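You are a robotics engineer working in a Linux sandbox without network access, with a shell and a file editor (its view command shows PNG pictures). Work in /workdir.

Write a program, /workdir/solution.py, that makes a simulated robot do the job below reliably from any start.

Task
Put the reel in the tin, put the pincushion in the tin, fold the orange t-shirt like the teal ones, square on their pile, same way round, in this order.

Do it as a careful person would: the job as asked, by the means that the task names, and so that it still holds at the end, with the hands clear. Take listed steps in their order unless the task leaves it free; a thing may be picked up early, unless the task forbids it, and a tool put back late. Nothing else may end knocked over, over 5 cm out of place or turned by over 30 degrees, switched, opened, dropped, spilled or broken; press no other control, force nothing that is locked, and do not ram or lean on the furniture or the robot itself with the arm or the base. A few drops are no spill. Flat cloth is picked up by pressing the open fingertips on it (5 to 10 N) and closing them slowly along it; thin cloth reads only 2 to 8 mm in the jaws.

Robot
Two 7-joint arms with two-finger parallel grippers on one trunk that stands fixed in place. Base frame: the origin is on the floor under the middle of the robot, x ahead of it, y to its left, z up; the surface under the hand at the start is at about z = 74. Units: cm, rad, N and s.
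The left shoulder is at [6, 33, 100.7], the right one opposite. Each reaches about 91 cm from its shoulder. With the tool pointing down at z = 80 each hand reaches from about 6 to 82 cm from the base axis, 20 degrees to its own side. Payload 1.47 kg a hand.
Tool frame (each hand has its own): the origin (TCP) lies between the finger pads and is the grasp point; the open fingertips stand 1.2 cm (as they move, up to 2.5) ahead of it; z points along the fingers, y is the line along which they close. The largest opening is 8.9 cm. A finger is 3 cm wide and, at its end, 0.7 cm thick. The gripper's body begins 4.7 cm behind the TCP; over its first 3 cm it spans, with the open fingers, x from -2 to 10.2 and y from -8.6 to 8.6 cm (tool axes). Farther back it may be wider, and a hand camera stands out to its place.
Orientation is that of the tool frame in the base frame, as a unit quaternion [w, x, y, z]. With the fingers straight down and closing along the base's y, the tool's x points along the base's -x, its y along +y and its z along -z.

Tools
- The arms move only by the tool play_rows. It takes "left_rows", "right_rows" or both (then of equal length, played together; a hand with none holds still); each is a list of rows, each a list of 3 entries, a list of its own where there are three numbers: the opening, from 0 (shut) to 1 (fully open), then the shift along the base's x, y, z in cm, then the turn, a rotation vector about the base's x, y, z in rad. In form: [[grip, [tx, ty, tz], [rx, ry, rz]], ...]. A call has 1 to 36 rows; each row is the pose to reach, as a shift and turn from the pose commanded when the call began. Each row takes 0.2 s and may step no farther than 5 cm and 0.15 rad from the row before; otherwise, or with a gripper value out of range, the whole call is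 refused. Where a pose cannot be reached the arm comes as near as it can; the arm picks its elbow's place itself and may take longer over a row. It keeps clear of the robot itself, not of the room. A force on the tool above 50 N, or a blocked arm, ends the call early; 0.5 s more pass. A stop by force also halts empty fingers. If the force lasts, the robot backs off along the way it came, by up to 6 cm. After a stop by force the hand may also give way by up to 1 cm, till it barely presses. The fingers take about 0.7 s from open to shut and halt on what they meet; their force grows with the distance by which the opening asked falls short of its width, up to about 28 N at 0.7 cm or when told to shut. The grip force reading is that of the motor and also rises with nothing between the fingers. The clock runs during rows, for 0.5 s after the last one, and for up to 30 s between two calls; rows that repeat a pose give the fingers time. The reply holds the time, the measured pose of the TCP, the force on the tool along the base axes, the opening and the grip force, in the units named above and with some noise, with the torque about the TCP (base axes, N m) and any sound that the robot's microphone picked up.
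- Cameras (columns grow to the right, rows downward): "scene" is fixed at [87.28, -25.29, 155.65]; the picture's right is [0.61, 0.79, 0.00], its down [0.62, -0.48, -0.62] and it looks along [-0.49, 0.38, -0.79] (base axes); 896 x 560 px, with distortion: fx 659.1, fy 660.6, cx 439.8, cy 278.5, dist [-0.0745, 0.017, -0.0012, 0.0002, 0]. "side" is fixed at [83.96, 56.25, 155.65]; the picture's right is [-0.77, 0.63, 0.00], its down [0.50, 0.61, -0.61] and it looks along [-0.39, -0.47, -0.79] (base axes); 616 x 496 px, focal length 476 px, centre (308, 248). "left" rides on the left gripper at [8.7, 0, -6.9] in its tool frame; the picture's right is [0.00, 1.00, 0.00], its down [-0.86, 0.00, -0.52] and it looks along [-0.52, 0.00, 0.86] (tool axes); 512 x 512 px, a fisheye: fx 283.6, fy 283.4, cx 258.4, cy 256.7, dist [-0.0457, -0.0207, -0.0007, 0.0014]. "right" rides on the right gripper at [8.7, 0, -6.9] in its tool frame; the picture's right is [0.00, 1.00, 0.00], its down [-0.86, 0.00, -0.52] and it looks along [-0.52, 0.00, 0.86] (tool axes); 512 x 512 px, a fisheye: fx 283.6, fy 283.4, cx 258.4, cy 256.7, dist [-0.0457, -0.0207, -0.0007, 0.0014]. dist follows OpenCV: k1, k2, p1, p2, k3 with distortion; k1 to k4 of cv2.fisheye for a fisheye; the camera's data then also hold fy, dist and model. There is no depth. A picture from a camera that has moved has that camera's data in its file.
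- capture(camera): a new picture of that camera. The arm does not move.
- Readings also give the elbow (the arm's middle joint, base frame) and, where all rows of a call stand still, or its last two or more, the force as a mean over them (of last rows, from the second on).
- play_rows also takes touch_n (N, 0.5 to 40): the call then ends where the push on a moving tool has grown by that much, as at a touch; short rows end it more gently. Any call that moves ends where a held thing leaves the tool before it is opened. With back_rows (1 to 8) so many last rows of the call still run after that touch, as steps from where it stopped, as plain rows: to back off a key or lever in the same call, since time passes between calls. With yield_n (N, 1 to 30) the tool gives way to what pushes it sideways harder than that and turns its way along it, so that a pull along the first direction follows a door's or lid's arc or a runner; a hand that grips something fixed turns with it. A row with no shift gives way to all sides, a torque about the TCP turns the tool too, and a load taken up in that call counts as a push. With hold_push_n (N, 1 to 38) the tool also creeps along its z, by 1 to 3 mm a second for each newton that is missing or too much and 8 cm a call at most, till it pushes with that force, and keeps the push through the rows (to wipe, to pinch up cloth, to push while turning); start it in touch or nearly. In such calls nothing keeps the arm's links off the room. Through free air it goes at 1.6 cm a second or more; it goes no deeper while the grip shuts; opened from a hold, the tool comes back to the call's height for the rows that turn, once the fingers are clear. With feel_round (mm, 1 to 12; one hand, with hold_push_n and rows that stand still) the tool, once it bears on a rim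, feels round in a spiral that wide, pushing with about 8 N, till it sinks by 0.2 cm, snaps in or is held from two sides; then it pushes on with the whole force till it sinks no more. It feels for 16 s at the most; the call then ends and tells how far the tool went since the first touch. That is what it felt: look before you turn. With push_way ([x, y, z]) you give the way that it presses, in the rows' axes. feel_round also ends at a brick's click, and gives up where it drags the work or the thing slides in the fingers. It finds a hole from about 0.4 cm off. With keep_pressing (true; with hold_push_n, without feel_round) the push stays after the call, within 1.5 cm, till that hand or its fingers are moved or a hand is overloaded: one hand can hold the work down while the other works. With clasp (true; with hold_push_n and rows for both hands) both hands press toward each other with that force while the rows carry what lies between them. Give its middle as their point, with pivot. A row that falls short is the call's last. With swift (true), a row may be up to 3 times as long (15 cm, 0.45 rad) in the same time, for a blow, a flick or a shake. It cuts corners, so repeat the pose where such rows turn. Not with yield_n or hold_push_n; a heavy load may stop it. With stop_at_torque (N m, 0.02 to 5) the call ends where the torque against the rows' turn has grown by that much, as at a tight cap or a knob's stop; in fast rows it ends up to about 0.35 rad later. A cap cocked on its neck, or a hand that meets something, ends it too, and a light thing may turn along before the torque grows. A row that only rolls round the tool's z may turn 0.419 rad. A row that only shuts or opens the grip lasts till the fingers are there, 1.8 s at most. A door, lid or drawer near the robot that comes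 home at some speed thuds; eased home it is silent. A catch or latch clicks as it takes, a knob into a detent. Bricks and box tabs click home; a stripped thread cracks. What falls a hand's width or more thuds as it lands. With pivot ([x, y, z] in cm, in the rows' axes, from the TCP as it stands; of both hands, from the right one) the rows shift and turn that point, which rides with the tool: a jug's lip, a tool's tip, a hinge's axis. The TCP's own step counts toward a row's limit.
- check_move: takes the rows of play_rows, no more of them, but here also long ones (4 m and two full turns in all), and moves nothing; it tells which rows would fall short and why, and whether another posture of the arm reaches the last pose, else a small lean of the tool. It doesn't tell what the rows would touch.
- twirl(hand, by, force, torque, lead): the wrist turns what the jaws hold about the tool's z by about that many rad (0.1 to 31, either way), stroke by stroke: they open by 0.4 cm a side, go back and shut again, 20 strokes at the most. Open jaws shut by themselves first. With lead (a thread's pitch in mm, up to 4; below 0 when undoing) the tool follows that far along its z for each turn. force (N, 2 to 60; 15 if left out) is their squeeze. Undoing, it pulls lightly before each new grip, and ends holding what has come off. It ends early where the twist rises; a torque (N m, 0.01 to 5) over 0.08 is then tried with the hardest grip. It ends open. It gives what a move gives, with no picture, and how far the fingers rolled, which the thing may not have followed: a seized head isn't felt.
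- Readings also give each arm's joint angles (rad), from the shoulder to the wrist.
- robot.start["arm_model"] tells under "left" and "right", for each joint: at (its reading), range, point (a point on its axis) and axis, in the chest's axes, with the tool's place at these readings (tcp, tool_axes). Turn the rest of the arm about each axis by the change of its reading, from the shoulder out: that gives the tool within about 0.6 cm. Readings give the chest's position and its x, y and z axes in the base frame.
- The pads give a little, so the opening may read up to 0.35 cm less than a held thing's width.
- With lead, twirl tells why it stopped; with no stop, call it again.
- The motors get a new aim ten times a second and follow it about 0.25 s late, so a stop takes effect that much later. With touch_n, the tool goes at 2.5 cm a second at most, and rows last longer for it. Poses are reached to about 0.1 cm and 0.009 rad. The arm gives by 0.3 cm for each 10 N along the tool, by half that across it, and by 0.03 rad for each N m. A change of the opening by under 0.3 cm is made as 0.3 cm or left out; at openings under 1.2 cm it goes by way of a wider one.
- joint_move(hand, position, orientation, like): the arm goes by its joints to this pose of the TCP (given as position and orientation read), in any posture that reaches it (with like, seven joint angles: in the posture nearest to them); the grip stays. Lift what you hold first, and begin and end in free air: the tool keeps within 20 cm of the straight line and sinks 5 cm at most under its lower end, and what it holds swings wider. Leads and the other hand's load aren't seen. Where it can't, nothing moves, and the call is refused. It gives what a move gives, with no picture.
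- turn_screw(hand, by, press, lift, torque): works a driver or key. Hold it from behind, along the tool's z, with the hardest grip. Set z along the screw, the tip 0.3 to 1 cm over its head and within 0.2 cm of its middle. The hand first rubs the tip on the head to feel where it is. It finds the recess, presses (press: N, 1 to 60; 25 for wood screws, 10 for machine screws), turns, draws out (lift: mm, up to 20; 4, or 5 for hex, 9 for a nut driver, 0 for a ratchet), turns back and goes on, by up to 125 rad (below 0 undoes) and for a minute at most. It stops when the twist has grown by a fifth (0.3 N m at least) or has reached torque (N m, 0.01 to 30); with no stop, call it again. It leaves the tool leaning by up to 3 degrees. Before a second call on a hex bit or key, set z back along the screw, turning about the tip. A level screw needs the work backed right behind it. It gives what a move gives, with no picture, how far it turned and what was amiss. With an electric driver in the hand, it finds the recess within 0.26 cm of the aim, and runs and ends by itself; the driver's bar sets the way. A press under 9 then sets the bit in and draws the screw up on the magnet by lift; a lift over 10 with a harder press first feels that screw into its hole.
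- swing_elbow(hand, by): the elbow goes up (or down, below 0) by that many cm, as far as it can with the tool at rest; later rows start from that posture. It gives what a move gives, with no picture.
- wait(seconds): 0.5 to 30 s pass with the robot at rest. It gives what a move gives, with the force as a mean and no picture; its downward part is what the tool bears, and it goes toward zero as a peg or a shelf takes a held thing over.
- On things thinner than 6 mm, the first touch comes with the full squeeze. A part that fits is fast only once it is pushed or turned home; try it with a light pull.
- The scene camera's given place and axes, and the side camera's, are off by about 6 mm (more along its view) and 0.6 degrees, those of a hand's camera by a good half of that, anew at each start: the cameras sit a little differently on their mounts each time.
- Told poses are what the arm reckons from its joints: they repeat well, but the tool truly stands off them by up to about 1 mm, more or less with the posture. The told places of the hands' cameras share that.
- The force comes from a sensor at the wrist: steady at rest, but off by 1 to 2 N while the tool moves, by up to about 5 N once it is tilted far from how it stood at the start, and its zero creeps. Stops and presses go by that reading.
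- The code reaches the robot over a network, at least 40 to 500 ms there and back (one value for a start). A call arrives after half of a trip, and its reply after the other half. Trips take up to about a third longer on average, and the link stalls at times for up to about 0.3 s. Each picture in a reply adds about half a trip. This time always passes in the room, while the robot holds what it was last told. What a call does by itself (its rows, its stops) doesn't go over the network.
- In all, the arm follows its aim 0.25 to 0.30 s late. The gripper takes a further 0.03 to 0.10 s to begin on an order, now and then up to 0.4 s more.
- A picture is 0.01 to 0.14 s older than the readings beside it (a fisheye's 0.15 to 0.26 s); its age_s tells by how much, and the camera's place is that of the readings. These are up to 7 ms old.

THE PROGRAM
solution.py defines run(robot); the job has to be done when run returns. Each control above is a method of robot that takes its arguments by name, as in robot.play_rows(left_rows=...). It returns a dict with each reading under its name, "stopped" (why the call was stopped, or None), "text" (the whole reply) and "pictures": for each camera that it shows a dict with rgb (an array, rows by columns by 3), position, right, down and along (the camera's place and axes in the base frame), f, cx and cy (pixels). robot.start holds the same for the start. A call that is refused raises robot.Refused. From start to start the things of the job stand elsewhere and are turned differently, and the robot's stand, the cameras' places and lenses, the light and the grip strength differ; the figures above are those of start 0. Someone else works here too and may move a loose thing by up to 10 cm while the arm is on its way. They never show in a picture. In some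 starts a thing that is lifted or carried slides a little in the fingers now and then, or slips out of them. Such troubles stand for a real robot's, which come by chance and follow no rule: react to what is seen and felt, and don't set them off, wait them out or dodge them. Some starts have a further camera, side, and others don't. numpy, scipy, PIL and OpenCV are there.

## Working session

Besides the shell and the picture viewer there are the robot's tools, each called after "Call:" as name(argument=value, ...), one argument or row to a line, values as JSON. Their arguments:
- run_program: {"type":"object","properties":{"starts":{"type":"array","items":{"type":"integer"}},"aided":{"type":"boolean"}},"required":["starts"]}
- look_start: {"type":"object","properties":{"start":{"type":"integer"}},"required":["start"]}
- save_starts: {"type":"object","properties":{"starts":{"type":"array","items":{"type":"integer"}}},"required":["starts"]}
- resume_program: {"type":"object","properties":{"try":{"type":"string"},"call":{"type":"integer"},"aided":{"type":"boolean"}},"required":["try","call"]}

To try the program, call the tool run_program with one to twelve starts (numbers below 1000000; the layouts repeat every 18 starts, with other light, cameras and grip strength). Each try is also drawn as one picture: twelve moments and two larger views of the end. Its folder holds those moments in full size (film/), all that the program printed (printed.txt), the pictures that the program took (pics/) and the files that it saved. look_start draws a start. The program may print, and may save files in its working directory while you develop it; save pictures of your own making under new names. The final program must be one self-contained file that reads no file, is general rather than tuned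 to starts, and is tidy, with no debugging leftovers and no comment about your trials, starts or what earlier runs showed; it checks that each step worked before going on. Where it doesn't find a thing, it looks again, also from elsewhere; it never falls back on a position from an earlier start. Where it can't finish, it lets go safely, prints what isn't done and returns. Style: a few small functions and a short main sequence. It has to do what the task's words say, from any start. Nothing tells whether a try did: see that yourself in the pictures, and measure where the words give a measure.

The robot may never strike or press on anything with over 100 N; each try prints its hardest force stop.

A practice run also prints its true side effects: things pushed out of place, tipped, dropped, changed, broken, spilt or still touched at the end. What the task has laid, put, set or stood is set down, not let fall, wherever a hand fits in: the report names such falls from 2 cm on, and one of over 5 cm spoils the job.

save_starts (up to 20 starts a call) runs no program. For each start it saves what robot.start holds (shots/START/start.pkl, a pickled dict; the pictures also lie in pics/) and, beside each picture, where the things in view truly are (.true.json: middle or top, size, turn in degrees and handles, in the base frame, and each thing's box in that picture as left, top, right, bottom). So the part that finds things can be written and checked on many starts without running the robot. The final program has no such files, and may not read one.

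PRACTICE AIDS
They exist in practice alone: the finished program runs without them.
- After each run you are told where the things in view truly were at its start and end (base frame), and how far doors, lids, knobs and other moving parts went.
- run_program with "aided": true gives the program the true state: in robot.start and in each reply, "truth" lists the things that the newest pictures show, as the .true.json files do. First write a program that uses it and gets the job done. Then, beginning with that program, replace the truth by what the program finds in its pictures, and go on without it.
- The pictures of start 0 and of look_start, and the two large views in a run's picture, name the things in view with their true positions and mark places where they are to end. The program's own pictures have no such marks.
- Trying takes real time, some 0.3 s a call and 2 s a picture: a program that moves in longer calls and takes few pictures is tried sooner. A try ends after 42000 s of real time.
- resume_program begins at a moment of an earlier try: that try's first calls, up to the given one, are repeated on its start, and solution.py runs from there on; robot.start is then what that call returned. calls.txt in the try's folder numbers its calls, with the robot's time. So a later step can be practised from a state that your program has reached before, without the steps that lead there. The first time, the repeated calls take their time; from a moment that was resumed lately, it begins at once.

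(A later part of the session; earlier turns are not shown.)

```bash
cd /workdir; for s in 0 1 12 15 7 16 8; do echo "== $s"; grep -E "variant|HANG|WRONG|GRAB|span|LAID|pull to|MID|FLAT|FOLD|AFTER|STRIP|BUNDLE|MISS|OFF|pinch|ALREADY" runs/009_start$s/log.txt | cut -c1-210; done
```

```text
== 0
variant ('drape', 1, 'SHSH', 7.6, 'H', 3.0)
HANG tip [ -4.5  -0.6 -39.4] corners [[4.1, 7.9, -25.5], [2.7, -3.7, -41.1], [-3.8, 0.1, -40.6], [1.5, 3.5, -1.5]] neck [ -2.1   8.1 -19.3]
GRAB 0.32 [16.4  7.6  2.2 37.3]
span 39.98532254560123 far 31
LAID [[16.7, -20.0], [12.0, 8.0], [32.9, 22.0], [32.4, -18.0]] neck [35.8 -0.7] 74.5 seen [[16.2, -21.9], [10.9, 8.3]]
#72 play_ 12 ['pinch:890', 'pull_hem:1013'] t=157.0 r=1712 L[63.5,16.4,81.5] F[0.6,-0.1,-0.2] o=4.44 e=24 q=[0.5,0.6,-0.3,1.7,0.2,0.9,0.3] R[68.9,-12.8,81.4] F[0.0,-0.1,0.2] o=4.44 e=-31 q=[-0.0,0.9,0.5,1.3,-0.
#73 play_ 3 ['pinch:892', 'pull_hem:1013'] t=158.6 r=1731 L[63.7,16.2,76.6] F[0.4,0.1,3.1] o=4.44 e=23 q=[0.5,0.7,-0.3,1.7,0.3,0.8,0.3] R[69.0,-12.6,76.6] F[-0.7,-0.2,4.5] o=4.48 e=-31 q=[-0.0,1.0,0.5,1.3,-0.5,
#74 play_ 4 ['pinch:897', 'pull_hem:1013'] t=160.6 r=1800 L[64.1,14.3,76.7] F[-0.3,1.6,7.2] o=0.24 e=22 q=[0.5,0.7,-0.3,1.6,0.2,0.8,0.3] R[68.6,-10.6,76.7] F[0.1,-0.9,6.5] o=0.28 e=-30 q=[-0.0,1.0,0.5,1.3,-0.5,
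pull to 38.0 span 26.4
FLAT [ 0.4 -0.3] -0.01 corners [[0.8, -13.9], [1.7, 15.5], [38.6, 15.5], [34.5, -15.3]] neck [41.5  0.6] res [0.4 0.9 3.2]
FOLD left [ 34.5 -15.3   9.2]
#84 play_ 20 ['pinch:890', 'fold_over:1039'] t=184.6 r=2234 L[46.9,10.2,81.4] F[0.5,0.0,-0.8] o=4.48 e=27 q=[0.6,0.2,-0.1,2.2,0.0,0.7,0.5] R[37.0,-44.0,120.0] F[0.0,0.1,-0.2] o=8.88 e=-27 q=[-0.8,-0.4,0.3,1.7,0
#85 play_ 3 ['pinch:892', 'fold_over:1039'] t=186.1 r=2256 L[47.0,10.2,76.6] F[-0.7,1.2,7.7] o=4.52 e=25 q=[0.6,0.3,-0.1,2.2,0.0,0.5,0.5]
#86 play_ 4 ['pinch:897', 'fold_over:1039'] t=188.4 r=2363 L[47.1,8.0,76.8] F[0.4,0.9,8.6] o=0.76 e=25 q=[0.6,0.4,-0.0,2.2,0.0,0.6,0.5]
AFTER S [[3.4, -15.7], [1.7, 15.5], [38.5, 15.8], [33.8, -6.0]] [74.2 74.2 74.1 77.5] [40.5  1.7]
FOLD left [  5.4 -15.7   7.4]
#93 play_ 9 ['pinch:890', 'fold_over:1039'] t=201.2 r=2575 L[75.6,10.7,81.5] F[0.6,-0.7,-0.4] o=4.48 e=23 q=[0.4,1.0,-0.2,1.0,0.1,1.0,0.3]
#94 play_ 3 ['pinch:892', 'fold_over:1039'] t=202.7 r=2587 L[75.7,10.7,76.7] F[0.6,-0.6,3.4] o=4.48 e=23 q=[0.4,1.1,-0.1,1.0,0.1,0.9,0.3]
#95 play_ 4 ['pinch:897', 'fold_over:1039'] t=204.4 r=2630 L[75.7,8.6,76.8] F[0.6,0.2,6.7] o=0.24 e=22 q=[0.4,1.1,-0.1,1.0,0.1,0.9,0.3]
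AFTER H [[4.4, -2.0], [1.9, 15.8], [38.4, 15.8], [33.8, -6.8]] [74.9 74.5 74.1 77.5] [40.7  1.6]
FOLD right [38.4 15.8  9.2]
#102 play_ 20 ['pinch:890', 'fold_over:1039'] t=219.2 r=2838 L[37.0,36.0,119.9] F[0.5,-0.2,-0.1] o=8.84 e=38 q=[0.4,-0.5,-0.3,1.8,-0.2,1.8,0.2] R[43.0,-19.4,81.4] F[-0.3,0.1,-0.1] o=4.44 e=-32 q=[-0.7,0.1,1.0,2
#103 play_ 3 ['pinch:892', 'fold_over:1039'] t=220.7 r=2855 R[43.3,-19.3,76.7] F[-1.3,-0.8,7.8] o=4.52 e=-36 q=[-0.6,0.3,0.9,2.5,-0.4,0.5,0.7]
#104 play_ 4 ['pinch:897', 'fold_over:1039'] t=222.6 r=2929 R[43.2,-17.1,76.8] F[-0.2,-1.2,10.5] o=0.68 e=-35 q=[-0.5,0.3,0.9,2.5,-0.5,0.5,0.7]
AFTER S [[4.9, -1.3], [4.5, 16.7], [38.7, 6.9], [33.8, -7.3]] [74.9 74.8 75.6 77.5] [40.3  0.3]
FOLD right [ 6.5 16.7  8. ]
#111 play_ 9 ['pinch:890', 'fold_over:1039'] t=234.5 r=3123 R[75.0,-20.1,81.6] F[-0.4,0.2,0.8] o=4.4 e=-34 q=[-0.1,1.1,0.6,1.0,-0.6,1.2,0.4]
#112 play_ 3 ['pinch:892', 'fold_over:1039'] t=236.0 r=3134 R[75.0,-20.1,76.6] F[-0.6,0.7,5.7] o=4.44 e=-34 q=[-0.1,1.1,0.6,1.0,-0.6,1.1,0.4]
#113 play_ 4 ['pinch:897', 'fold_over:1039'] t=237.8 r=3178 R[75.0,-18.1,76.7] F[-0.1,-1.6,8.6] o=0.32 e=-32 q=[-0.1,1.2,0.6,1.0,-0.6,1.1,0.5]
AFTER H [[4.5, -1.6], [5.3, 3.0], [38.6, 8.0], [33.8, -7.3]] [74.9 75.7 75.5 77.5] [40.5  0.4]
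STRIP [80.6 -4.2 74. ] [-1.   -0.04  0.  ] 40.59764098143528 [np.float64(18.4), np.float64(20.6), np.float64(22.1), np.float64(23.1), np.float64(23.3)]
#120 play_ 9 ['pinch:890', 'fold_across:1068'] t=251.8 r=3365 R[77.6,-4.2,81.5] F[-0.3,0.2,-0.2] o=6.04 e=-26 q=[0.1,1.1,0.5,0.9,-0.8,0.9,0.7]
#121 play_ 3 ['pinch:892', 'fold_across:1068'] t=253.4 r=3381 R[77.7,-4.3,76.9] F[-0.6,-0.1,3.6] o=6.04 e=-26 q=[0.1,1.2,0.5,0.9,-0.8,0.8,0.7]
#122 play_ 4 ['pinch:897', 'fold_across:1068'] t=257.1 r=3490 R[77.7,-4.3,77.2] F[-0.2,-0.2,9.3] o=0.76 e=-26 q=[0.1,1.2,0.5,0.9,-0.8,0.8,0.7]
cross pinch True 0.76
BUNDLE 24.26159948987331 17.61741335352036 27.04018126361924 26.040834258323933
#135 play_ 10 ['pinch:890', 'transfer:1088'] t=279.0 r=3845 R[55.5,-5.1,81.3] F[-0.3,-0.2,0.0] o=6.44 e=-27 q=[0.2,0.5,0.3,1.8,-0.2,0.8,-0.9]
#136 play_ 3 ['pinch:892', 'transfer:1088'] t=280.5 r=3868 R[55.7,-5.2,76.5] F[0.1,-0.6,3.0] o=6.48 e=-26 q=[0.2,0.6,0.3,1.8,-0.3,0.7,-0.9]
#137 play_ 4 ['pinch:897', 'transfer:1088'] t=282.3 r=3952 R[52.9,-5.3,77.0] F[2.5,0.2,9.7] o=0.44 e=-27 q=[0.2,0.5,0.3,1.9,-0.3,0.7,-0.9]
bundle pinch True 0.44
== 1
variant ('drape', 2, 'SSHH', 8.6, 'C', 3.0)
HANG tip [ -3.2  -3.5 -39.2] corners [[-0.0, 9.0, -26.1], [9.7, 0.7, -41.2], [-2.8, -0.1, -41.2], [1.6, 4.2, -1.9]] neck [ -0.7   9.6 -18.9]
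WRONG TIP
GRAB 0.31 [16.3 10.7  0.9 38.6]
span 42.1165006327358 far 31
LAID [[16.8, -21.0], [12.8, 8.2], [32.2, 21.8], [31.6, -19.9]] neck [35.3 -1.2] 74.2 seen [[15.8, -21.1], [11.7, 8.7]]
#72 play_ 15 ['pinch:890', 'pull_hem:1013'] t=118.1 r=1345 L[63.8,26.3,81.4] F[0.0,0.1,0.0] o=4.37 e=30 q=[0.2,0.6,-0.1,1.7,0.1,0.9,0.2] R[68.0,-2.4,81.3] F[0.4,0.3,-0.4] o=4.4 e=-26 q=[0.1,1.1,0.6,1.0,-0.6,1.2
#73 play_ 3 ['pinch:892', 'pull_hem:1013'] t=119.3 r=1360 L[63.9,26.2,76.6] F[-0.2,0.2,4.0] o=4.4 e=29 q=[0.2,0.6,-0.1,1.8,0.1,0.8,0.2] R[68.2,-2.3,76.5] F[0.2,0.4,3.1] o=4.45 e=-26 q=[0.2,1.1,0.6,1.0,-0.6,1.1,
#74 play_ 4 ['pinch:897', 'pull_hem:1013'] t=120.6 r=1407 L[64.2,24.2,76.7] F[0.4,1.2,7.5] o=0.31 e=29 q=[0.2,0.7,-0.1,1.7,0.1,0.8,0.3] R[67.7,-0.3,76.6] F[-0.2,-1.3,6.2] o=0.28 e=-25 q=[0.2,1.1,0.6,1.0,-0.6,1.
pull to 38.0 span 26.4
FLAT [-0.1 -0.1] 0.0 corners [[0.8, -15.2], [1.5, 14.2], [34.9, 22.7], [34.7, -14.1]] neck [41.4  1.1] res [0.5 1.5 2.7]
FOLD left [ 34.7 -14.1   9.2]
#84 play_ 8 ['pinch:890', 'fold_over:1039'] t=139.4 r=1745 L[46.8,19.2,81.4] F[-0.1,0.1,0.1] o=4.4 e=30 q=[0.2,0.1,0.1,2.4,-0.0,0.6,0.4]
#85 play_ 3 ['pinch:892', 'fold_over:1039'] t=140.6 r=1765 L[47.1,19.3,76.7] F[-0.7,0.8,7.3] o=4.48 e=30 q=[0.2,0.3,0.1,2.4,-0.1,0.5,0.4]
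#86 play_ 4 ['pinch:897', 'fold_over:1039'] t=142.0 r=1819 L[47.1,17.0,76.9] F[0.1,1.1,9.9] o=0.64 e=29 q=[0.3,0.3,0.1,2.4,-0.1,0.5,0.4]
AFTER S [[2.1, -15.8], [1.5, 13.8], [34.8, 23.0], [35.5, -10.2]] [74.2 74.2 75.1 76.5] [41.5  2.1]
FOLD right [34.8 23.   9.2]
#93 play_ 19 ['pinch:890', 'fold_over:1039'] t=154.6 r=2056 L[37.0,36.0,120.0] F[-0.3,0.4,0.0] o=8.85 e=36 q=[0.2,-0.5,-0.2,1.8,-0.1,1.8,0.1] R[47.2,-16.4,81.4] F[0.0,0.1,-0.2] o=4.51 e=-37 q=[-0.6,0.3,1.0,2.3,
#94 play_ 3 ['pinch:892', 'fold_over:1039'] t=155.8 r=2073 R[47.3,-16.2,76.5] F[-0.1,0.3,5.1] o=4.56 e=-37 q=[-0.5,0.5,0.8,2.3,-0.6,0.6,0.8]
#95 play_ 4 ['pinch:897', 'fold_over:1039'] t=157.2 r=2121 R[47.3,-14.2,76.7] F[0.0,-2.1,9.8] o=0.39 e=-36 q=[-0.4,0.5,0.8,2.3,-0.6,0.6,0.9]
AFTER S [[2.1, -15.8], [1.2, 9.6], [34.9, -2.0], [35.5, -10.2]] [74.2 75.8 76.1 76.5] [41.4  2.3]
FOLD left [  4.1 -15.8   8.5]
#102 play_ 9 ['pinch:890', 'fold_over:1039'] t=171.3 r=2291 L[77.3,21.1,81.8] F[-0.1,0.2,1.5] o=4.56 e=27 q=[0.2,1.0,-0.1,1.0,0.1,1.1,0.1]
#103 play_ 3 ['pinch:892', 'fold_over:1039'] t=172.5 r=2305 L[77.3,21.2,76.6] F[0.2,-0.1,7.3] o=4.59 e=27 q=[0.2,1.1,-0.1,1.0,0.1,1.0,0.1]
#104 play_ 4 ['pinch:897', 'fold_over:1039'] t=173.9 r=2356 L[77.3,19.3,76.8] F[0.1,2.3,9.1] o=0.36 e=27 q=[0.2,1.1,-0.1,1.0,0.1,1.0,0.2]
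AFTER H [[1.6, -7.0], [1.6, 10.0], [34.8, -2.1], [34.5, -10.2]] [74.2 75.8 76.  76. ] [41.6  1.9]
ALREADY IN H 1.6436513381878273 10.04152729738438
STRIP [81.5  4.6 74. ] [-0.99  0.13  0.  ] 41.90666042507324 [np.float64(21.1), np.float64(22.6), np.float64(23.1), np.float64(25.3), np.float64(26.2)]
#111 play_ 11 ['pinch:890', 'fold_across:1072'] t=185.0 r=2539 L[43.4,9.7,81.3] F[-0.2,0.2,0.1] o=5.99 e=26 q=[0.9,0.2,-0.3,2.3,0.1,0.6,-1.2]
#112 play_ 3 ['pinch:892', 'fold_across:1072'] t=186.2 r=2554 L[43.5,9.7,76.4] F[-0.3,0.5,3.1] o=6.05 e=24 q=[0.9,0.3,-0.3,2.4,0.2,0.5,-1.3]
#113 play_ 4 ['pinch:897', 'fold_across:1072'] t=187.6 r=2600 L[46.4,9.2,76.8] F[-2.6,0.5,11.2] o=0.45 e=23 q=[0.8,0.4,-0.3,2.2,0.2,0.6,-1.3]
cross pinch True 0.45
BUNDLE 22.567010538864494 20.659781088078894 24.471688056219335 24.266151036175174
#125 play_ 9 ['pinch:890', 'transfer:1088'] t=205.8 r=2891 R[63.0,6.4,81.5] F[0.5,0.9,0.1] o=6.36 e=-24 q=[0.2,1.0,0.6,1.1,-0.4,1.1,-0.6]
#126 play_ 3 ['pinch:892', 'transfer:1088'] t=207.0 r=2908 R[63.1,6.4,76.4] F[-0.1,0.4,3.6] o=6.41 e=-23 q=[0.3,1.1,0.5,1.2,-0.5,1.0,-0.6]
#127 play_ 4 ['pinch:897', 'transfer:1088'] t=208.4 r=2964 R[66.1,6.1,76.8] F[-1.6,0.8,10.0] o=0.56 e=-22 q=[0.3,1.2,0.5,0.9,-0.5,1.1,-0.7]
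bundle pinch True 0.56
== 12
variant ('direct', 1, 'HSHS', 8.6, 'C', 3.0)
HANG tip [  1.7  -3.3 -42.7] corners [[-3.9, 8.2, -25.5], [9.0, 3.4, -41.2], [0.7, -3.0, -41.9], [1.6, 4.3, -2.3]] neck [ -2.6   5.3 -21.1]
GRAB 0.36 [20.6  9.4  1.2 40. ]
span 43.90547793774711 far 31
LAID [[18.6, -20.1], [15.2, 10.3], [32.7, 21.8], [31.4, -20.6]] neck [36.1 -0.4] 74.2 seen [[18.4, -19.2], [15.2, 9.6]]
#72 play_ 14 ['pinch:890', 'pull_hem:1013'] t=130.0 r=1526 L[61.9,22.4,81.3] F[-0.4,-0.1,0.1] o=4.44 e=29 q=[0.2,0.5,-0.1,1.8,0.0,0.8,0.3] R[65.0,-5.3,81.3] F[-0.1,0.1,-0.2] o=4.44 e=-30 q=[0.0,0.9,0.7,1.3,-0.6
#73 play_ 3 ['pinch:892', 'pull_hem:1013'] t=131.3 r=1543 L[62.0,22.3,76.6] F[0.0,0.3,4.1] o=4.44 e=28 q=[0.2,0.6,-0.0,1.8,0.0,0.7,0.3] R[65.0,-5.3,76.6] F[0.1,-0.4,3.4] o=4.44 e=-30 q=[0.0,1.0,0.6,1.3,-0.6,1.0
#74 play_ 4 ['pinch:897', 'pull_hem:1013'] t=132.8 r=1597 L[62.3,20.2,76.7] F[-0.3,1.3,7.2] o=0.36 e=28 q=[0.3,0.6,-0.0,1.8,0.0,0.7,0.3] R[65.0,-3.3,76.7] F[-0.3,-0.6,6.7] o=0.6 e=-28 q=[0.1,1.0,0.6,1.3,-0.6,1.
pull to 38.0 span 25.377233611050062
FLAT [-0.1 -0.3] 0.0 corners [[0.4, -14.6], [0.3, 14.5], [31.5, 22.3], [30.5, -19.8]] neck [42.1 -0.4] res [0.4 1.1 1.9]
FOLD left [  2.4 -14.6   7.9]
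#84 play_ 10 ['pinch:890', 'fold_over:1039'] t=153.8 r=2023 L[79.4,18.0,81.5] F[0.0,-0.4,0.2] o=4.37 e=27 q=[0.2,1.0,-0.0,1.0,-0.1,0.9,0.2]
#85 play_ 3 ['pinch:892', 'fold_over:1039'] t=155.1 r=2037 L[79.4,18.0,76.8] F[-0.2,-0.3,4.6] o=4.37 e=27 q=[0.2,1.1,-0.0,1.0,-0.1,0.8,0.2]
#86 play_ 4 ['pinch:897', 'fold_over:1039'] t=156.6 r=2088 L[79.4,15.8,76.9] F[-0.4,0.8,6.0] o=0.36 e=26 q=[0.3,1.1,-0.0,1.0,-0.1,0.8,0.3]
AFTER H [[1.2, -4.1], [0.2, 14.5], [31.5, 22.3], [30.0, -20.2]] [75.3 75.2 74.2 74.2] [42.1 -0.8]
FOLD left [ 30.  -20.2   9.2]
#93 play_ 7 ['pinch:890', 'fold_over:1039'] t=167.9 r=2263 L[52.3,23.6,81.4] F[-0.1,-0.1,0.0] o=4.56 e=30 q=[0.2,0.2,-0.0,2.2,0.0,0.7,0.2]
#94 play_ 3 ['pinch:892', 'fold_over:1039'] t=169.3 r=2293 L[52.4,23.4,76.6] F[-0.9,-1.3,7.4] o=4.32 e=30 q=[0.2,0.4,-0.0,2.2,0.0,0.6,0.2]
#95 play_ 4 ['pinch:897', 'fold_over:1039'] t=170.8 r=2353 L[52.5,21.5,76.8] F[0.1,1.8,8.4] o=0.53 e=29 q=[0.3,0.4,-0.0,2.2,0.0,0.6,0.2]
AFTER S [[1.4, -3.6], [0.2, 14.5], [31.5, 22.3], [29.3, 0.1]] [75.8 75.2 74.2 76.2] [42.  -0.8]
FOLD right [ 2.2 14.5  7.9]
#102 play_ 24 ['pinch:890', 'fold_over:1039'] t=185.8 r=2604 L[36.9,36.0,120.0] F[-0.1,-0.2,0.3] o=8.83 e=36 q=[0.2,-0.5,-0.2,1.8,-0.1,1.8,0.1] R[79.3,-9.6,81.5] F[0.0,-1.2,-0.5] o=4.51 e=-30 q=[0.0,1.1,0.6,1.0
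#103 play_ 3 ['pinch:892', 'fold_over:1039'] t=187.1 r=2615 R[79.4,-9.5,76.8] F[-1.4,-1.8,4.4] o=4.51 e=-29 q=[0.0,1.2,0.6,1.0,-0.9,0.8,0.7]
#104 play_ 4 ['pinch:897', 'fold_over:1039'] t=188.6 r=2654 R[79.4,-7.5,77.0] F[-0.5,-2.8,6.1] o=0.36 e=-28 q=[0.1,1.2,0.6,0.9,-0.9,0.8,0.8]
AFTER H [[1.2, -7.5], [-1.2, 4.8], [28.1, 23.5], [28.3, -0.1]] [75.8 74.2 74.4 76.2] [41.2  0.8]
FOLD right [28.1 23.5  9.2]
#111 play_ 8 ['pinch:890', 'fold_over:1039'] t=198.5 r=2818 R[54.4,-18.7,81.4] F[-0.5,0.2,-0.5] o=4.6 e=-38 q=[-0.5,0.5,0.8,2.1,-0.5,0.8,0.6]
#112 swing 0 ['raise_elbow:205', 'pinch:890'] t=199.9 r=2821 R[54.5,-18.7,81.4] F[-0.3,-0.2,0.0] o=4.6 e=-32 q=[-0.1,0.4,0.4,2.1,-0.2,0.7,0.4]
#113 play_ 3 ['pinch:892', 'fold_over:1039'] t=201.2 r=2837 R[54.4,-18.6,76.5] F[-1.1,-0.5,4.4] o=4.63 e=-32 q=[-0.0,0.5,0.3,2.1,-0.2,0.6,0.5]
#114 play_ 4 ['pinch:897', 'fold_over:1039'] t=202.6 r=2888 R[54.5,-16.4,76.6] F[-0.3,-2.0,7.8] o=0.32 e=-31 q=[0.0,0.5,0.3,2.1,-0.3,0.6,0.5]
AFTER S [[1.2, -7.6], [-1.1, 5.3], [28.2, -3.7], [28.6, -2.8]] [75.6 74.1 76.9 75.7] [41.1  0.7]
STRIP [83.9  5.5 74. ] [-1.   -0.01  0.  ] 44.15341773795172 [np.float64(19.2), np.float64(22.2), np.float64(22.2), np.float64(20.6), np.float64(18.8)]
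#121 play_ 27 ['pinch:890', 'fold_across:1072'] t=217.0 r=3099 L[45.4,5.1,81.4] F[0.1,-0.2,0.5] o=5.96 e=26 q=[0.6,0.3,0.0,2.2,-0.0,0.7,-0.9] R[37.1,-44.0,120.0] F[0.1,0.0,0.1] o=8.88 e=-31 q=[-0.3,-0.4,-0.0,1.
#122 play_ 3 ['pinch:892', 'fold_across:1072'] t=218.3 r=3118 L[45.5,5.1,76.4] F[-0.7,0.3,3.2] o=5.96 e=24 q=[0.6,0.4,-0.0,2.2,0.0,0.6,-1.0]
#123 play_ 4 ['pinch:897', 'fold_across:1072'] t=219.8 r=3171 L[48.7,5.2,76.7] F[0.9,0.4,8.5] o=1.51 e=23 q=[0.6,0.4,-0.0,2.1,0.0,0.6,-1.0]
cross pinch True 1.51
BUNDLE 22.618608910927595 22.140836639058758 25.415799435771852 25.415799435771852
#135 play_ 10 ['pinch:890', 'transfer:1088'] t=239.2 r=3465 R[65.3,5.3,81.6] F[0.1,-0.6,-0.4] o=6.4 e=-26 q=[0.2,1.0,0.6,1.2,-0.3,0.9,-1.0]
#136 play_ 3 ['pinch:892', 'transfer:1088'] t=240.5 r=3490 R[65.5,5.3,76.8] F[-0.4,-0.2,3.6] o=6.43 e=-26 q=[0.2,1.1,0.6,1.2,-0.3,0.8,-1.0]
#137 play_ 4 ['pinch:897', 'transfer:1088'] t=242.5 r=3569 R[68.6,5.3,77.2] F[-1.3,0.0,10.6] o=0.68 e=-24 q=[0.2,1.2,0.5,1.0,-0.3,1.0,-1.0]
bundle pinch True 0.68
== 15
variant ('drape', 2, 'SHSH', 7.6, 'H', 2.2)
HANG tip [ -5.1  -2.  -38.8] corners [[0.8, 8.6, -23.8], [5.8, -3.3, -39.4], [-4.9, 0.1, -40.6], [2.1, 3.2, -1.1]] neck [ -0.1   8.4 -19.7]
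GRAB 0.4 [17.8 10.   3.5 37.4]
span 39.759579266206366 far 31
LAID [[19.5, -20.2], [14.8, 9.0], [32.6, 22.1], [30.3, -16.8]] neck [37.  -2.2] 74.2 seen [[18.4, -20.8], [13.6, 9.6]]
#72 play_ 15 ['pinch:890', 'pull_hem:1013'] t=148.2 r=1732 L[66.5,26.8,81.3] F[0.0,0.0,0.1] o=4.43 e=31 q=[0.1,0.6,0.0,1.6,-0.0,0.9,0.3] R[70.8,-2.6,81.5] F[-0.3,-0.4,0.0] o=4.37 e=-25 q=[0.2,1.0,0.5,1.0,-0.5,1
#73 play_ 3 ['pinch:892', 'pull_hem:1013'] t=149.7 r=1749 L[66.5,26.7,76.7] F[0.5,0.2,3.7] o=4.43 e=31 q=[0.1,0.7,0.0,1.6,-0.0,0.8,0.3] R[70.9,-2.4,76.7] F[-0.3,-0.5,4.1] o=4.4 e=-25 q=[0.2,1.1,0.5,1.0,-0.5,1.0
#74 play_ 4 ['pinch:897', 'pull_hem:1013'] t=151.4 r=1807 L[66.9,24.8,76.8] F[-0.1,1.3,6.9] o=0.37 e=30 q=[0.1,0.7,0.0,1.6,-0.0,0.8,0.3] R[70.6,-0.3,76.8] F[-0.4,-1.2,7.0] o=0.31 e=-24 q=[0.3,1.1,0.5,0.9,-0.5,1
pull to 38.0 span 26.4
FLAT [-0.2 -0.3] 0.0 corners [[2.0, -14.4], [1.4, 15.0], [37.7, 18.3], [35.9, -15.9]] neck [42.  -0.1] res [0.4 1.4 3.4]
FOLD left [ 35.9 -15.9   9.2]
#84 play_ 9 ['pinch:890', 'fold_over:1039'] t=173.9 r=2237 L[51.0,22.6,81.4] F[-0.1,0.1,0.0] o=3.75 e=31 q=[0.1,0.2,0.1,2.3,-0.0,0.7,0.2]
#85 play_ 3 ['pinch:892', 'fold_over:1039'] t=175.9 r=2283 L[51.2,22.7,76.8] F[-1.3,0.9,8.7] o=3.81 e=30 q=[0.2,0.3,0.1,2.3,-0.1,0.5,0.3]
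#86 play_ 4 ['pinch:897', 'fold_over:1039'] t=177.6 r=2353 L[51.1,20.8,76.9] F[0.1,1.5,8.4] o=0.43 e=30 q=[0.2,0.3,0.1,2.3,-0.1,0.5,0.3]
< truncated lines 138-140 >
...,81.4] F[-0.3,0.7,-0.6] o=3.53 e=27 q=[0.2,1.0,-0.1,1.0,-0.0,0.7,0.2]
#94 play_ 3 ['pinch:892', 'fold_over:1039'] t=190.8 r=2590 L[81.8,19.6,77.2] F[-0.7,-0.5,6.2] o=3.56 e=27 q=[0.2,1.1,-0.1,1.0,-0.0,0.7,0.2]
#95 play_ 4 ['pinch:897', 'fold_over:1039'] t=192.5 r=2640 L[81.8,18.0,77.2] F[0.3,1.5,6.4] o=0.25 e=26 q=[0.3,1.1,-0.1,1.0,-0.0,0.7,0.3]
AFTER H [[3.1, -2.2], [2.0, 15.9], [37.7, 18.4], [36.0, -4.7]] [74.9 74.4 74.1 76.7] [41.9  0.2]
FOLD right [37.7 18.4  9.2]
#102 play_ 20 ['pinch:890', 'fold_over:1039'] t=208.2 r=2843 L[37.0,36.0,119.9] F[-0.2,0.2,-0.2] o=8.87 e=39 q=[0.5,-0.5,-0.4,1.8,-0.2,1.8,0.2] R[49.4,-11.0,81.4] F[-0.3,-0.6,-0.2] o=3.69 e=-34 q=[-0.3,0.4,0.8,
#103 play_ 3 ['pinch:892', 'fold_over:1039'] t=209.6 r=2865 R[49.5,-11.0,76.8] F[-1.4,-1.5,8.5] o=3.75 e=-34 q=[-0.3,0.5,0.7,2.1,-0.6,0.7,0.9]
#104 play_ 4 ['pinch:897', 'fold_over:1039'] t=211.2 r=2932 R[49.3,-9.1,76.9] F[-0.7,-2.5,8.4] o=0.59 e=-33 q=[-0.2,0.5,0.7,2.1,-0.6,0.7,0.9]
AFTER S [[3.2, -2.0], [4.7, 17.3], [37.7, 3.0], [36.0, -4.7]] [75.  74.2 75.9 76.7] [41.6 -0.1]
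FOLD right [ 6.7 17.3  8.2]
#111 play_ 24 ['pinch:890', 'fold_over:1039'] t=230.7 r=3177 L[37.0,35.9,119.8] F[0.1,0.3,0.2] o=8.87 e=39 q=[0.5,-0.5,-0.4,1.8,-0.2,1.8,0.2] R[79.4,-9.8,81.5] F[-0.4,-0.6,-0.3] o=3.72 e=-26 q=[0.2,1.0,0.2,1.1,
#112 play_ 3 ['pinch:892', 'fold_over:1039'] t=232.1 r=3194 R[79.6,-9.8,77.0] F[-1.1,-0.7,5.2] o=3.75 e=-26 q=[0.2,1.1,0.2,1.1,-0.4,0.7,0.6]
#113 play_ 4 ['pinch:897', 'fold_over:1039'] t=233.7 r=3243 R[79.5,-8.1,77.0] F[-0.7,-2.2,7.0] o=0.0 e=-25 q=[0.3,1.1,0.2,1.0,-0.4,0.7,0.6]
PINCH MISSED
#114 play_ 1 ['pinch:890', 'fold_over:1039'] t=235.5 r=3296 R[79.1,-9.2,80.8] F[-0.4,-0.8,-0.1] o=4.68 e=-26 q=[0.2,1.0,0.2,1.1,-0.5,0.7,0.6]
#115 play_ 3 ['pinch:892', 'fold_over:1039'] t=237.0 r=3319 R[79.6,-9.2,77.0] F[-0.1,-0.8,4.1] o=4.68 e=-26 q=[0.2,1.1,0.2,1.0,-0.5,0.7,0.6]
#116 play_ 4 ['pinch:897', 'fold_over:1039'] t=238.6 r=3373 R[79.5,-7.0,77.1] F[-0.8,-1.9,6.9] o=0.28 e=-25 q=[0.3,1.1,0.2,1.0,-0.5,0.7,0.6]
AFTER H [[3.5, -3.0], [4.8, 4.6], [37.4, 2.4], [36.0, -4.8]] [75.  76.2 75.7 76.6] [41.6 -0.1]
STRIP [86.5  7.4 74. ] [-1. -0.  0.] 42.60156818713331 [np.float64(17.8), np.float64(19.6), np.float64(21.0), np.float64(20.8), np.float64(20.0)]
#124 play_ 9 ['pinch:890', 'fold_across:1068'] t=256.9 r=3595 L[82.9,7.4,81.3] F[-0.2,0.9,0.4] o=6.04 e=19 q=[0.6,1.1,-0.4,1.1,0.1,0.4,0.4]
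#125 play_ 3 ['pinch:892', 'fold_across:1068'] t=258.9 r=3631 L[83.1,7.4,77.0] F[0.7,0.6,6.1] o=6.01 e=19 q=[0.6,1.2,-0.4,1.0,0.1,0.3,0.4]
#126 play_ 4 ['pinch:897', 'fold_across:1068'] t=262.8 r=3749 L[83.0,7.3,77.2] F[-0.2,0.8,9.0] o=0.43 e=19 q=[0.6,1.2,-0.4,1.0,0.1,0.3,0.4]
cross pinch True 0.43
BUNDLE 22.999449683600897 19.200770353882294 22.000247463894333 22.000247463894333
#139 play_ 9 ['pinch:890', 'transfer:1088'] t=283.4 r=4144 R[62.7,8.4,81.5] F[-0.6,-0.5,-0.3] o=6.39 e=-17 q=[0.6,1.0,0.0,0.9,-0.0,1.2,-0.9]
#140 play_ 3 ['pinch:892', 'transfer:1088'] t=284.8 r=4160 R[62.8,8.2,76.5] F[-1.0,-0.3,3.3] o=6.48 e=-17 q=[0.6,1.1,0.0,1.0,-0.0,1.1,-0.9]
#141 play_ 4 ['pinch:897', 'transfer:1088'] t=286.4 r=4220 R[59.8,8.2,76.9] F[1.7,-0.5,8.7] o=0.37 e=-17 q=[0.6,0.9,0.0,1.2,-0.0,1.0,-0.9]
bundle pinch True 0.37
== 7
variant ('direct', 0, 'SSHH', 8.6, 'C', 3.0)
HANG tip [ -4.9  -2.8 -40.4] corners [[0.7, 9.1, -26.7], [8.0, -0.6, -42.1], [-4.1, 0.5, -41.9], [1.7, 4.0, -2.0]] neck [  0.1  10.  -19.6]
WRONG TIP
GRAB 0.31 [16.8 11.6  1.1 39.2]
span 42.63972919712945 far 31
LAID [[16.8, -20.0], [13.2, 9.3], [32.6, 22.2], [31.6, -19.4]] neck [35.1 -1. ] 74.2 seen [[16.0, -20.5], [12.1, 9.9]]
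#83 play_ 16 ['pinch:890', 'pull_hem:1013'] t=133.3 r=1344 L[64.0,35.5,81.4] F[0.2,-0.4,0.3] o=4.37 e=32 q=[0.1,0.6,-0.1,1.8,0.1,0.8,0.0] R[67.5,6.2,81.6] F[0.1,-0.1,0.1] o=4.4 e=-22 q=[0.3,1.0,0.5,1.1,-0.6,1.0
#84 play_ 3 ['pinch:892', 'pull_hem:1013'] t=134.6 r=1359 L[64.1,35.4,76.6] F[0.5,0.1,3.9] o=4.4 e=32 q=[0.1,0.6,-0.1,1.8,0.1,0.7,0.0] R[67.7,6.3,76.8] F[-0.4,0.0,5.4] o=4.45 e=-22 q=[0.3,1.1,0.5,1.1,-0.7,0.9,0
#85 play_ 4 ['pinch:897', 'pull_hem:1013'] t=136.1 r=1409 L[64.4,33.5,76.7] F[-0.2,1.5,8.2] o=0.36 e=32 q=[0.1,0.6,-0.1,1.8,0.1,0.7,0.1] R[67.4,8.3,76.9] F[-0.4,-1.7,7.3] o=0.28 e=-20 q=[0.4,1.1,0.5,1.0,-0.7,1.
pull to 38.0 span 26.4
FLAT [-0.1 -0.2] -0.01 corners [[1.0, -15.1], [1.4, 14.8], [33.9, 24.7], [35.2, -21.5]] neck [42.3  0.9] res [0.4 1.3 1.9]
FOLD left [ 35.2 -21.5   9.2]
#95 play_ 9 ['pinch:890', 'fold_over:1039'] t=157.1 r=1763 L[47.2,36.9,81.3] F[-0.1,-0.1,0.3] o=4.37 e=33 q=[0.0,0.1,-0.1,2.4,0.0,0.6,-0.1]
#96 play_ 3 ['pinch:892', 'fold_over:1039'] t=158.4 r=1780 L[47.2,37.0,76.6] F[-0.4,-0.1,4.8] o=4.4 e=33 q=[0.0,0.2,-0.1,2.5,0.1,0.5,-0.2]
#97 play_ 4 ['pinch:897', 'fold_over:1039'] t=160.1 r=1836 L[47.2,34.8,76.7] F[0.3,0.9,6.7] o=0.45 e=33 q=[0.1,0.2,-0.1,2.5,0.1,0.5,-0.1]
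AFTER S [[1.2, -8.4], [1.4, 14.7], [33.9, 24.7], [35.2, -1.1]] [74.7 74.7 74.4 76.1] [42.2  1.1]
FOLD left [33.9 24.7  9.2]
#104 play_ 9 ['pinch:890', 'fold_over:1039'] t=171.4 r=2057 L[48.2,-7.8,81.3] F[0.2,-0.4,0.1] o=4.37 e=20 q=[0.6,0.6,0.1,1.7,-0.1,0.9,0.8]
#105 play_ 3 ['pinch:892', 'fold_over:1039'] t=172.7 r=2072 L[48.3,-7.8,76.6] F[0.0,0.0,3.1] o=4.4 e=19 q=[0.7,0.7,0.1,1.7,-0.1,0.8,0.8]
#106 play_ 4 ['pinch:897', 'fold_over:1039'] t=174.2 r=2121 L[48.2,-5.8,76.7] F[0.2,-1.7,7.0] o=0.28 e=20 q=[0.6,0.6,0.1,1.8,-0.1,0.7,0.8]
AFTER S [[1.7, -8.5], [1.1, 8.7], [34.0, -1.9], [35.5, 0.4]] [74.7 75.9 76.  75.3] [42.1  2.9]
ALREADY IN H 1.655752209838255 -8.465222531163418
ALREADY IN H 1.0973201685249427 8.73297951598798
STRIP [82.1 16.5 74. ] [-1.   -0.04  0.  ] 42.98160582352706 [np.float64(22.7), np.float64(21.9), np.float64(20.4), np.float64(19.4), np.float64(19.2)]
#113 play_ 11 ['pinch:890', 'fold_across:1072'] t=184.3 r=2308 L[43.6,14.8,81.4] F[0.1,-0.4,0.5] o=5.99 e=30 q=[0.4,0.1,0.1,2.4,-0.0,0.6,-1.1]
#114 play_ 3 ['pinch:892', 'fold_across:1072'] t=185.6 r=2333 L[43.9,15.0,76.6] F[0.9,-0.3,6.3] o=6.08 e=28 q=[0.4,0.2,0.1,2.4,-0.0,0.5,-1.1]
#115 play_ 4 ['pinch:897', 'fold_across:1072'] t=187.6 r=2428 L[46.6,15.0,77.0] F[-2.7,-0.6,13.9] o=0.36 e=28 q=[0.4,0.3,0.1,2.3,-0.0,0.5,-1.1]
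cross pinch True 0.36
BUNDLE 21.61470226758939 20.183925742014505 24.660273430327283 22.64588625992659
#127 play_ 10 ['pinch:890', 'transfer:1088'] t=207.2 r=2765 R[62.5,14.5,81.4] F[-0.4,0.0,-0.3] o=6.41 e=-28 q=[0.0,1.2,1.0,1.2,-0.6,0.8,-0.8]
#128 swing 0 ['raise_elbow:205', 'pinch:890'] t=209.0 r=2801 R[62.6,14.4,81.5] F[-0.5,0.0,-0.2] o=6.41 e=-22 q=[0.4,1.0,0.3,1.2,0.3,0.7,-1.3]
#129 play_ 3 ['pinch:892', 'transfer:1088'] t=210.3 r=2833 R[62.9,14.5,77.1] F[0.4,-0.8,7.0] o=6.52 e=-21 q=[0.4,1.0,0.3,1.2,0.3,0.7,-1.3]
#130 play_ 4 ['pinch:897', 'transfer:1088'] t=212.4 r=2928 R[65.8,14.7,77.5] F[-2.6,-0.7,12.1] o=0.28 e=-20 q=[0.4,1.2,0.3,1.0,0.3,0.8,-1.3]
bundle pinch True 0.28
== 16
variant ('drape', 1, 'SSHH', 7.6, 'H', 2.2)
HANG tip [ -1.4  -3.2 -38.1] corners [[-2.8, 10.1, -24.9], [8.3, -0.9, -39.9], [-0.1, -3.4, -39.1], [1.0, 5.4, -2.2]] neck [ -2.3   7.7 -18. ]
GRAB 0.23 [17.2  9.   2.2 35.6]
span 39.50116287777925 far 31
LAID [[17.6, -20.9], [13.6, 8.6], [30.8, 21.8], [31.5, -19.8]] neck [35.1 -0.2] 74.9 seen [[17.4, -21.0], [12.8, 8.2]]
#81 play_ 12 ['pinch:890', 'pull_hem:1013'] t=149.5 r=2314 L[63.0,13.3,81.3] F[0.0,-0.1,-0.4] o=4.43 e=25 q=[0.4,0.6,-0.1,1.6,0.1,0.9,0.4] R[67.4,-14.7,81.4] F[0.5,-0.7,0.2] o=4.43 e=-32 q=[-0.0,0.8,0.5,1.4,-0.
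#82 play_ 3 ['pinch:892', 'pull_hem:1013'] t=150.7 r=2331 L[63.0,13.2,76.6] F[-0.1,-0.2,4.2] o=4.47 e=24 q=[0.4,0.7,-0.1,1.7,0.1,0.8,0.4] R[67.4,-14.7,76.6] F[0.2,-0.7,2.4] o=4.47 e=-31 q=[-0.0,0.9,0.4,1.4,-0.4
#83 play_ 4 ['pinch:897', 'pull_hem:1013'] t=152.6 r=2419 L[63.4,11.2,76.7] F[-0.5,1.8,7.9] o=0.32 e=23 q=[0.4,0.7,-0.1,1.6,0.1,0.8,0.5] R[67.2,-12.6,76.7] F[-0.4,-2.5,7.9] o=0.36 e=-30 q=[0.0,0.9,0.4,1.4,-0.4,
pull to 38.0 span 25.960107828344125
FLAT [-0.2  0.5] -0.01 corners [[0.3, -14.8], [0.8, 14.5], [36.9, 19.2], [34.2, -21.1]] neck [42.3  0.1] res [0.2 1.3 2.4]
FOLD left [ 34.2 -21.1   9.2]
#93 play_ 19 ['pinch:890', 'fold_over:1039'] t=173.8 r=2802 L[48.3,13.7,81.4] F[-0.1,-0.3,-0.2] o=3.67 e=28 q=[0.4,0.2,0.1,2.3,-0.0,0.7,0.4] R[37.0,-44.0,120.0] F[-0.1,-0.2,0.0] o=8.88 e=-28 q=[-0.6,-0.4,0.2,1.
#94 play_ 3 ['pinch:892', 'fold_over:1039'] t=175.0 r=2821 L[48.5,13.7,76.6] F[-0.4,-0.3,6.5] o=3.72 e=27 q=[0.4,0.3,0.0,2.3,-0.0,0.5,0.4]
#95 play_ 4 ['pinch:897', 'fold_over:1039'] t=177.0 r=2890 L[48.4,12.0,76.7] F[-0.4,1.9,8.5] o=0.36 e=27 q=[0.4,0.4,0.1,2.2,-0.0,0.5,0.5]
AFTER S [[0.3, -7.9], [0.9, 14.5], [36.9, 19.2], [33.4, 1.8]] [75.6 75.  74.9 76. ] [42.2  0.2]
FOLD right [36.9 19.2  9.2]
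#102 play_ 8 ['pinch:890', 'fold_over:1039'] t=189.9 r=3082 R[45.4,-25.8,81.4] F[0.2,-0.8,0.1] o=3.67 e=-33 q=[-0.4,0.1,0.6,2.5,-0.1,0.6,0.2]
#103 play_ 3 ['pinch:892', 'fold_over:1039'] t=191.1 r=3103 R[45.6,-25.8,76.6] F[-0.1,-0.7,5.9] o=3.72 e=-35 q=[-0.4,0.2,0.6,2.5,-0.3,0.5,0.4]
#104 play_ 4 ['pinch:897', 'fold_over:1039'] t=192.5 r=3151 R[45.6,-24.1,76.7] F[-0.4,-2.0,9.8] o=0.44 e=-34 q=[-0.4,0.2,0.6,2.5,-0.3,0.5,0.4]
AFTER S [[0.4, -7.9], [3.5, 15.1], [37.1, 0.6], [33.1, -0.4]] [75.6 75.2 75.8 75.1] [42.  0.]
ALREADY IN H 0.3725047976893559 -7.927800866838839
FOLD right [ 5.5 15.1  7.1]
#111 play_ 9 ['pinch:890', 'fold_over:1039'] t=203.2 r=3332 R[76.6,-21.8,81.5] F[0.0,-0.3,-0.5] o=3.49 e=-32 q=[-0.0,1.1,0.4,0.9,-0.4,1.1,0.3]
#112 play_ 3 ['pinch:892', 'fold_over:1039'] t=204.3 r=3350 R[76.7,-21.9,76.7] F[0.6,-0.7,4.6] o=3.53 e=-32 q=[-0.0,1.1,0.4,1.0,-0.4,1.1,0.3]
#113 play_ 4 ['pinch:897', 'fold_over:1039'] t=205.7 r=3398 R[76.6,-20.2,76.7] F[0.2,-1.8,5.7] o=0.32 e=-31 q=[-0.0,1.1,0.4,0.9,-0.4,1.1,0.4]
AFTER H [[0.5, -7.9], [3.2, 1.2], [37.0, 0.7], [33.1, -0.4]] [75.6 75.4 75.8 75.1] [42.  0.]
STRIP [82.2 -6.1 74. ] [-1.  0.  0.] 42.401599986279635 [np.float64(19.8), np.float64(20.6), np.float64(20.2), np.float64(19.6), np.float64(19.6)]
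#120 play_ 9 ['pinch:890', 'fold_across:1068'] t=214.9 r=3527 R[79.1,-6.0,81.5] F[-0.2,-0.5,-1.6] o=6.05 e=-26 q=[0.2,1.1,0.3,1.0,-0.6,0.8,0.7]
#121 play_ 3 ['pinch:892', 'fold_across:1068'] t=216.7 r=3562 R[79.2,-6.1,76.8] F[0.4,-0.1,2.8] o=6.05 e=-25 q=[0.2,1.1,0.3,1.0,-0.7,0.7,0.7]
#122 play_ 4 ['pinch:897', 'fold_across:1068'] t=219.7 r=3652 R[79.2,-6.1,77.2] F[-0.3,-1.0,6.7] o=0.44 e=-25 q=[0.2,1.1,0.3,1.0,-0.7,0.7,0.7]
cross pinch True 0.44
BUNDLE 23.39930625314962 19.399305327008836 20.997597006866297 20.398718075929445
#134 play_ 10 ['pinch:890', 'transfer:1088'] t=234.7 r=3919 R[58.1,-5.8,81.3] F[0.1,-0.4,-0.1] o=6.45 e=-31 q=[-0.1,0.7,0.7,1.7,-0.5,0.9,-0.8]
#135 swing 0 ['raise_elbow:205', 'pinch:890'] t=235.9 r=3922 R[58.1,-5.9,81.4] F[0.0,-0.4,0.4] o=6.45 e=-27 q=[0.2,0.6,0.3,1.7,-0.2,0.9,-1.0]
#136 play_ 3 ['pinch:892', 'transfer:1088'] t=237.1 r=3944 R[58.1,-5.9,76.6] F[-0.2,-0.2,4.9] o=6.49 e=-26 q=[0.2,0.7,0.3,1.7,-0.2,0.8,-0.9]
#137 play_ 4 ['pinch:897', 'transfer:1088'] t=239.0 r=4054 R[55.2,-5.8,77.1] F[2.1,-0.1,10.7] o=0.61 e=-27 q=[0.2,0.6,0.3,1.9,-0.3,0.7,-0.9]
bundle pinch True 0.61
== 8
variant ('slant', 1, 'SHSH', 7.6, 'C', 3.0)
HANG tip [ -4.   -0.5 -38.7] corners [[1.6, 7.5, -24.9], [4.2, -2.7, -40.1], [-3.7, 0.2, -40.1], [1.8, 3.4, -1.2]] neck [ -2.5   8.  -18.9]
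GRAB 0.33 [15.2  8.4  2.4 36.9]
span 39.21244380264041 far 31
LAID [[17.4, -20.9], [12.4, 8.1], [33.3, 22.3], [32.5, -16.6]] neck [33.9 -0.1] 74.6 seen [[16.6, -21.6], [11.0, 8.4]]
#83 play_ 19 ['pinch:890', 'pull_hem:1013'] t=135.2 r=1506 L[67.5,49.6,81.4] F[0.2,0.1,-0.2] o=4.4 e=36 q=[-0.1,0.7,-0.3,1.4,0.2,1.0,-0.2] R[72.1,19.6,80.8] F[0.3,-0.3,0.6] o=4.36 e=-16 q=[0.7,1.3,-0.1,1.1,-0.4
#84 play_ 3 ['pinch:892', 'pull_hem:1013'] t=136.6 r=1526 L[67.6,49.6,76.7] F[-0.1,0.1,4.6] o=4.44 e=36 q=[-0.1,0.8,-0.3,1.5,0.3,0.9,-0.2] R[72.1,19.8,76.6] F[-0.1,-1.1,6.6] o=4.36 e=-15 q=[0.7,1.4,-0.1,0.9,-0.
#85 play_ 4 ['pinch:897', 'pull_hem:1013'] t=138.0 r=1596 L[68.0,47.7,76.8] F[-0.6,1.9,8.0] o=0.35 e=35 q=[-0.0,0.8,-0.3,1.5,0.2,0.9,-0.2] R[71.7,21.6,76.6] F[-0.2,-1.8,7.1] o=0.29 e=-15 q=[0.7,1.4,-0.1,0.8,-0.
pull to 29.0 span 26.4
FLAT [2.3 1.1] -0.19 corners [[1.2, -15.2], [2.2, 15.1], [35.3, 22.0], [36.0, -13.6]] neck [39.2  1.3] res [0.5 1.2 3.2]
FOLD left [ 36.  -13.6   9.2]
#97 play_ 9 ['pinch:890', 'fold_over:1039'] t=162.7 r=2148 L[50.9,46.7,81.5] F[0.0,0.2,0.1] o=4.36 e=34 q=[0.1,0.2,-0.4,2.2,0.1,0.7,-0.6]
#98 play_ 3 ['pinch:892', 'fold_over:1039'] t=164.0 r=2165 L[51.0,46.9,76.7] F[-0.9,1.1,8.3] o=4.44 e=34 q=[0.1,0.4,-0.4,2.2,0.2,0.6,-0.6]
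#99 play_ 4 ['pinch:897', 'fold_over:1039'] t=165.6 r=2224 L[50.6,44.5,76.9] F[0.1,1.3,9.9] o=0.55 e=33 q=[0.1,0.3,-0.4,2.3,0.2,0.5,-0.6]
AFTER S [[3.1, -16.2], [2.1, 15.0], [35.2, 22.2], [36.2, -7.3]] [74.2 75.  73.4 76.2] [37.9  2. ]
FOLD left [  5.1 -16.2   7.7]
#106 play_ 10 ['pinch:890', 'fold_over:1039'] t=174.4 r=2397 L[81.3,44.5,81.5] F[-0.2,0.2,0.0] o=4.55 e=36 q=[-0.1,1.1,-0.2,0.9,0.3,1.0,-0.5]
#107 play_ 3 ['pinch:892', 'fold_over:1039'] t=175.6 r=2410 L[81.4,44.3,76.9] F[-0.4,0.5,4.9] o=4.6 e=37 q=[-0.1,1.2,-0.2,0.9,0.3,0.9,-0.5]
#108 play_ 4 ['pinch:897', 'fold_over:1039'] t=177.0 r=2453 L[81.0,42.4,77.0] F[-0.1,2.1,7.8] o=0.35 e=35 q=[-0.0,1.1,-0.2,1.0,0.4,0.9,-0.5]
AFTER H [[3.8, -0.8], [1.6, 14.4], [35.0, 22.4], [35.4, -9.1]] [75.1 75.1 73.7 76.1] [38.3  2.2]
FOLD left [35.  22.4  9.2]
#115 play_ 8 ['pinch:890', 'fold_over:1039'] t=186.3 r=2587 L[46.3,12.6,81.4] F[0.1,-0.1,0.2] o=4.51 e=27 q=[0.6,0.2,-0.2,2.3,0.1,0.7,0.3]
#116 play_ 3 ['pinch:892', 'fold_over:1039'] t=187.5 r=2602 L[46.4,12.5,76.7] F[-0.2,1.4,7.1] o=4.6 e=26 q=[0.6,0.3,-0.2,2.3,0.1,0.5,0.2]
#117 play_ 4 ['pinch:897', 'fold_over:1039'] t=189.0 r=2650 L[46.6,14.5,76.8] F[-0.9,-1.9,10.0] o=0.48 e=26 q=[0.6,0.3,-0.2,2.3,0.1,0.5,0.2]
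AFTER S [[4.3, -0.4], [2.5, 10.1], [35.4, -2.2], [35.0, -11.2]] [75.  76.5 76.1 76.1] [39.6 -1.1]
ALREADY IN H 2.466104494046934 10.063479450153135
STRIP [83.7 25.3 74. ] [-0.93  0.37  0.  ] 42.289393223154725 [np.float64(20.5), np.float64(20.2), np.float64(20.3), np.float64(22.9), np.float64(22.4)]
#124 play_ 11 ['pinch:890', 'fold_across:1072'] t=198.6 r=2851 L[47.9,39.8,81.3] F[-0.4,0.2,0.1] o=6.01 e=33 q=[0.1,0.1,-0.3,2.4,0.1,0.6,1.0]
#125 play_ 3 ['pinch:892', 'fold_across:1072'] t=199.9 r=2872 L[48.1,39.7,76.6] F[0.3,0.3,4.7] o=6.07 e=32 q=[0.2,0.3,-0.3,2.4,0.2,0.5,0.9]
#126 play_ 4 ['pinch:897', 'fold_across:1072'] t=201.8 r=2946 L[50.9,38.6,76.9] F[-1.4,1.3,12.5] o=0.55 e=32 q=[0.2,0.3,-0.3,2.3,0.2,0.5,0.9]
cross pinch True 0.55
BUNDLE 22.91374225392628 19.119003241022078 23.40925629932413 22.653229067852912
#138 play_ 9 ['pinch:890', 'transfer:1088'] t=221.4 r=3277 L[66.7,32.3,81.4] F[0.1,0.2,0.2] o=6.45 e=28 q=[0.3,0.7,-0.4,1.6,0.3,0.9,1.0]
#139 play_ 3 ['pinch:892', 'transfer:1088'] t=222.6 r=3302 L[66.9,32.3,76.6] F[0.4,0.0,3.8] o=6.49 e=27 q=[0.3,0.8,-0.4,1.6,0.4,0.8,1.0]
#140 play_ 4 ['pinch:897', 'transfer:1088'] t=224.6 r=3389 L[70.0,31.2,77.1] F[-2.4,0.6,12.2] o=0.77 e=27 q=[0.3,0.8,-0.4,1.4,0.4,0.9,1.0]
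bundle pinch True 0.77
```

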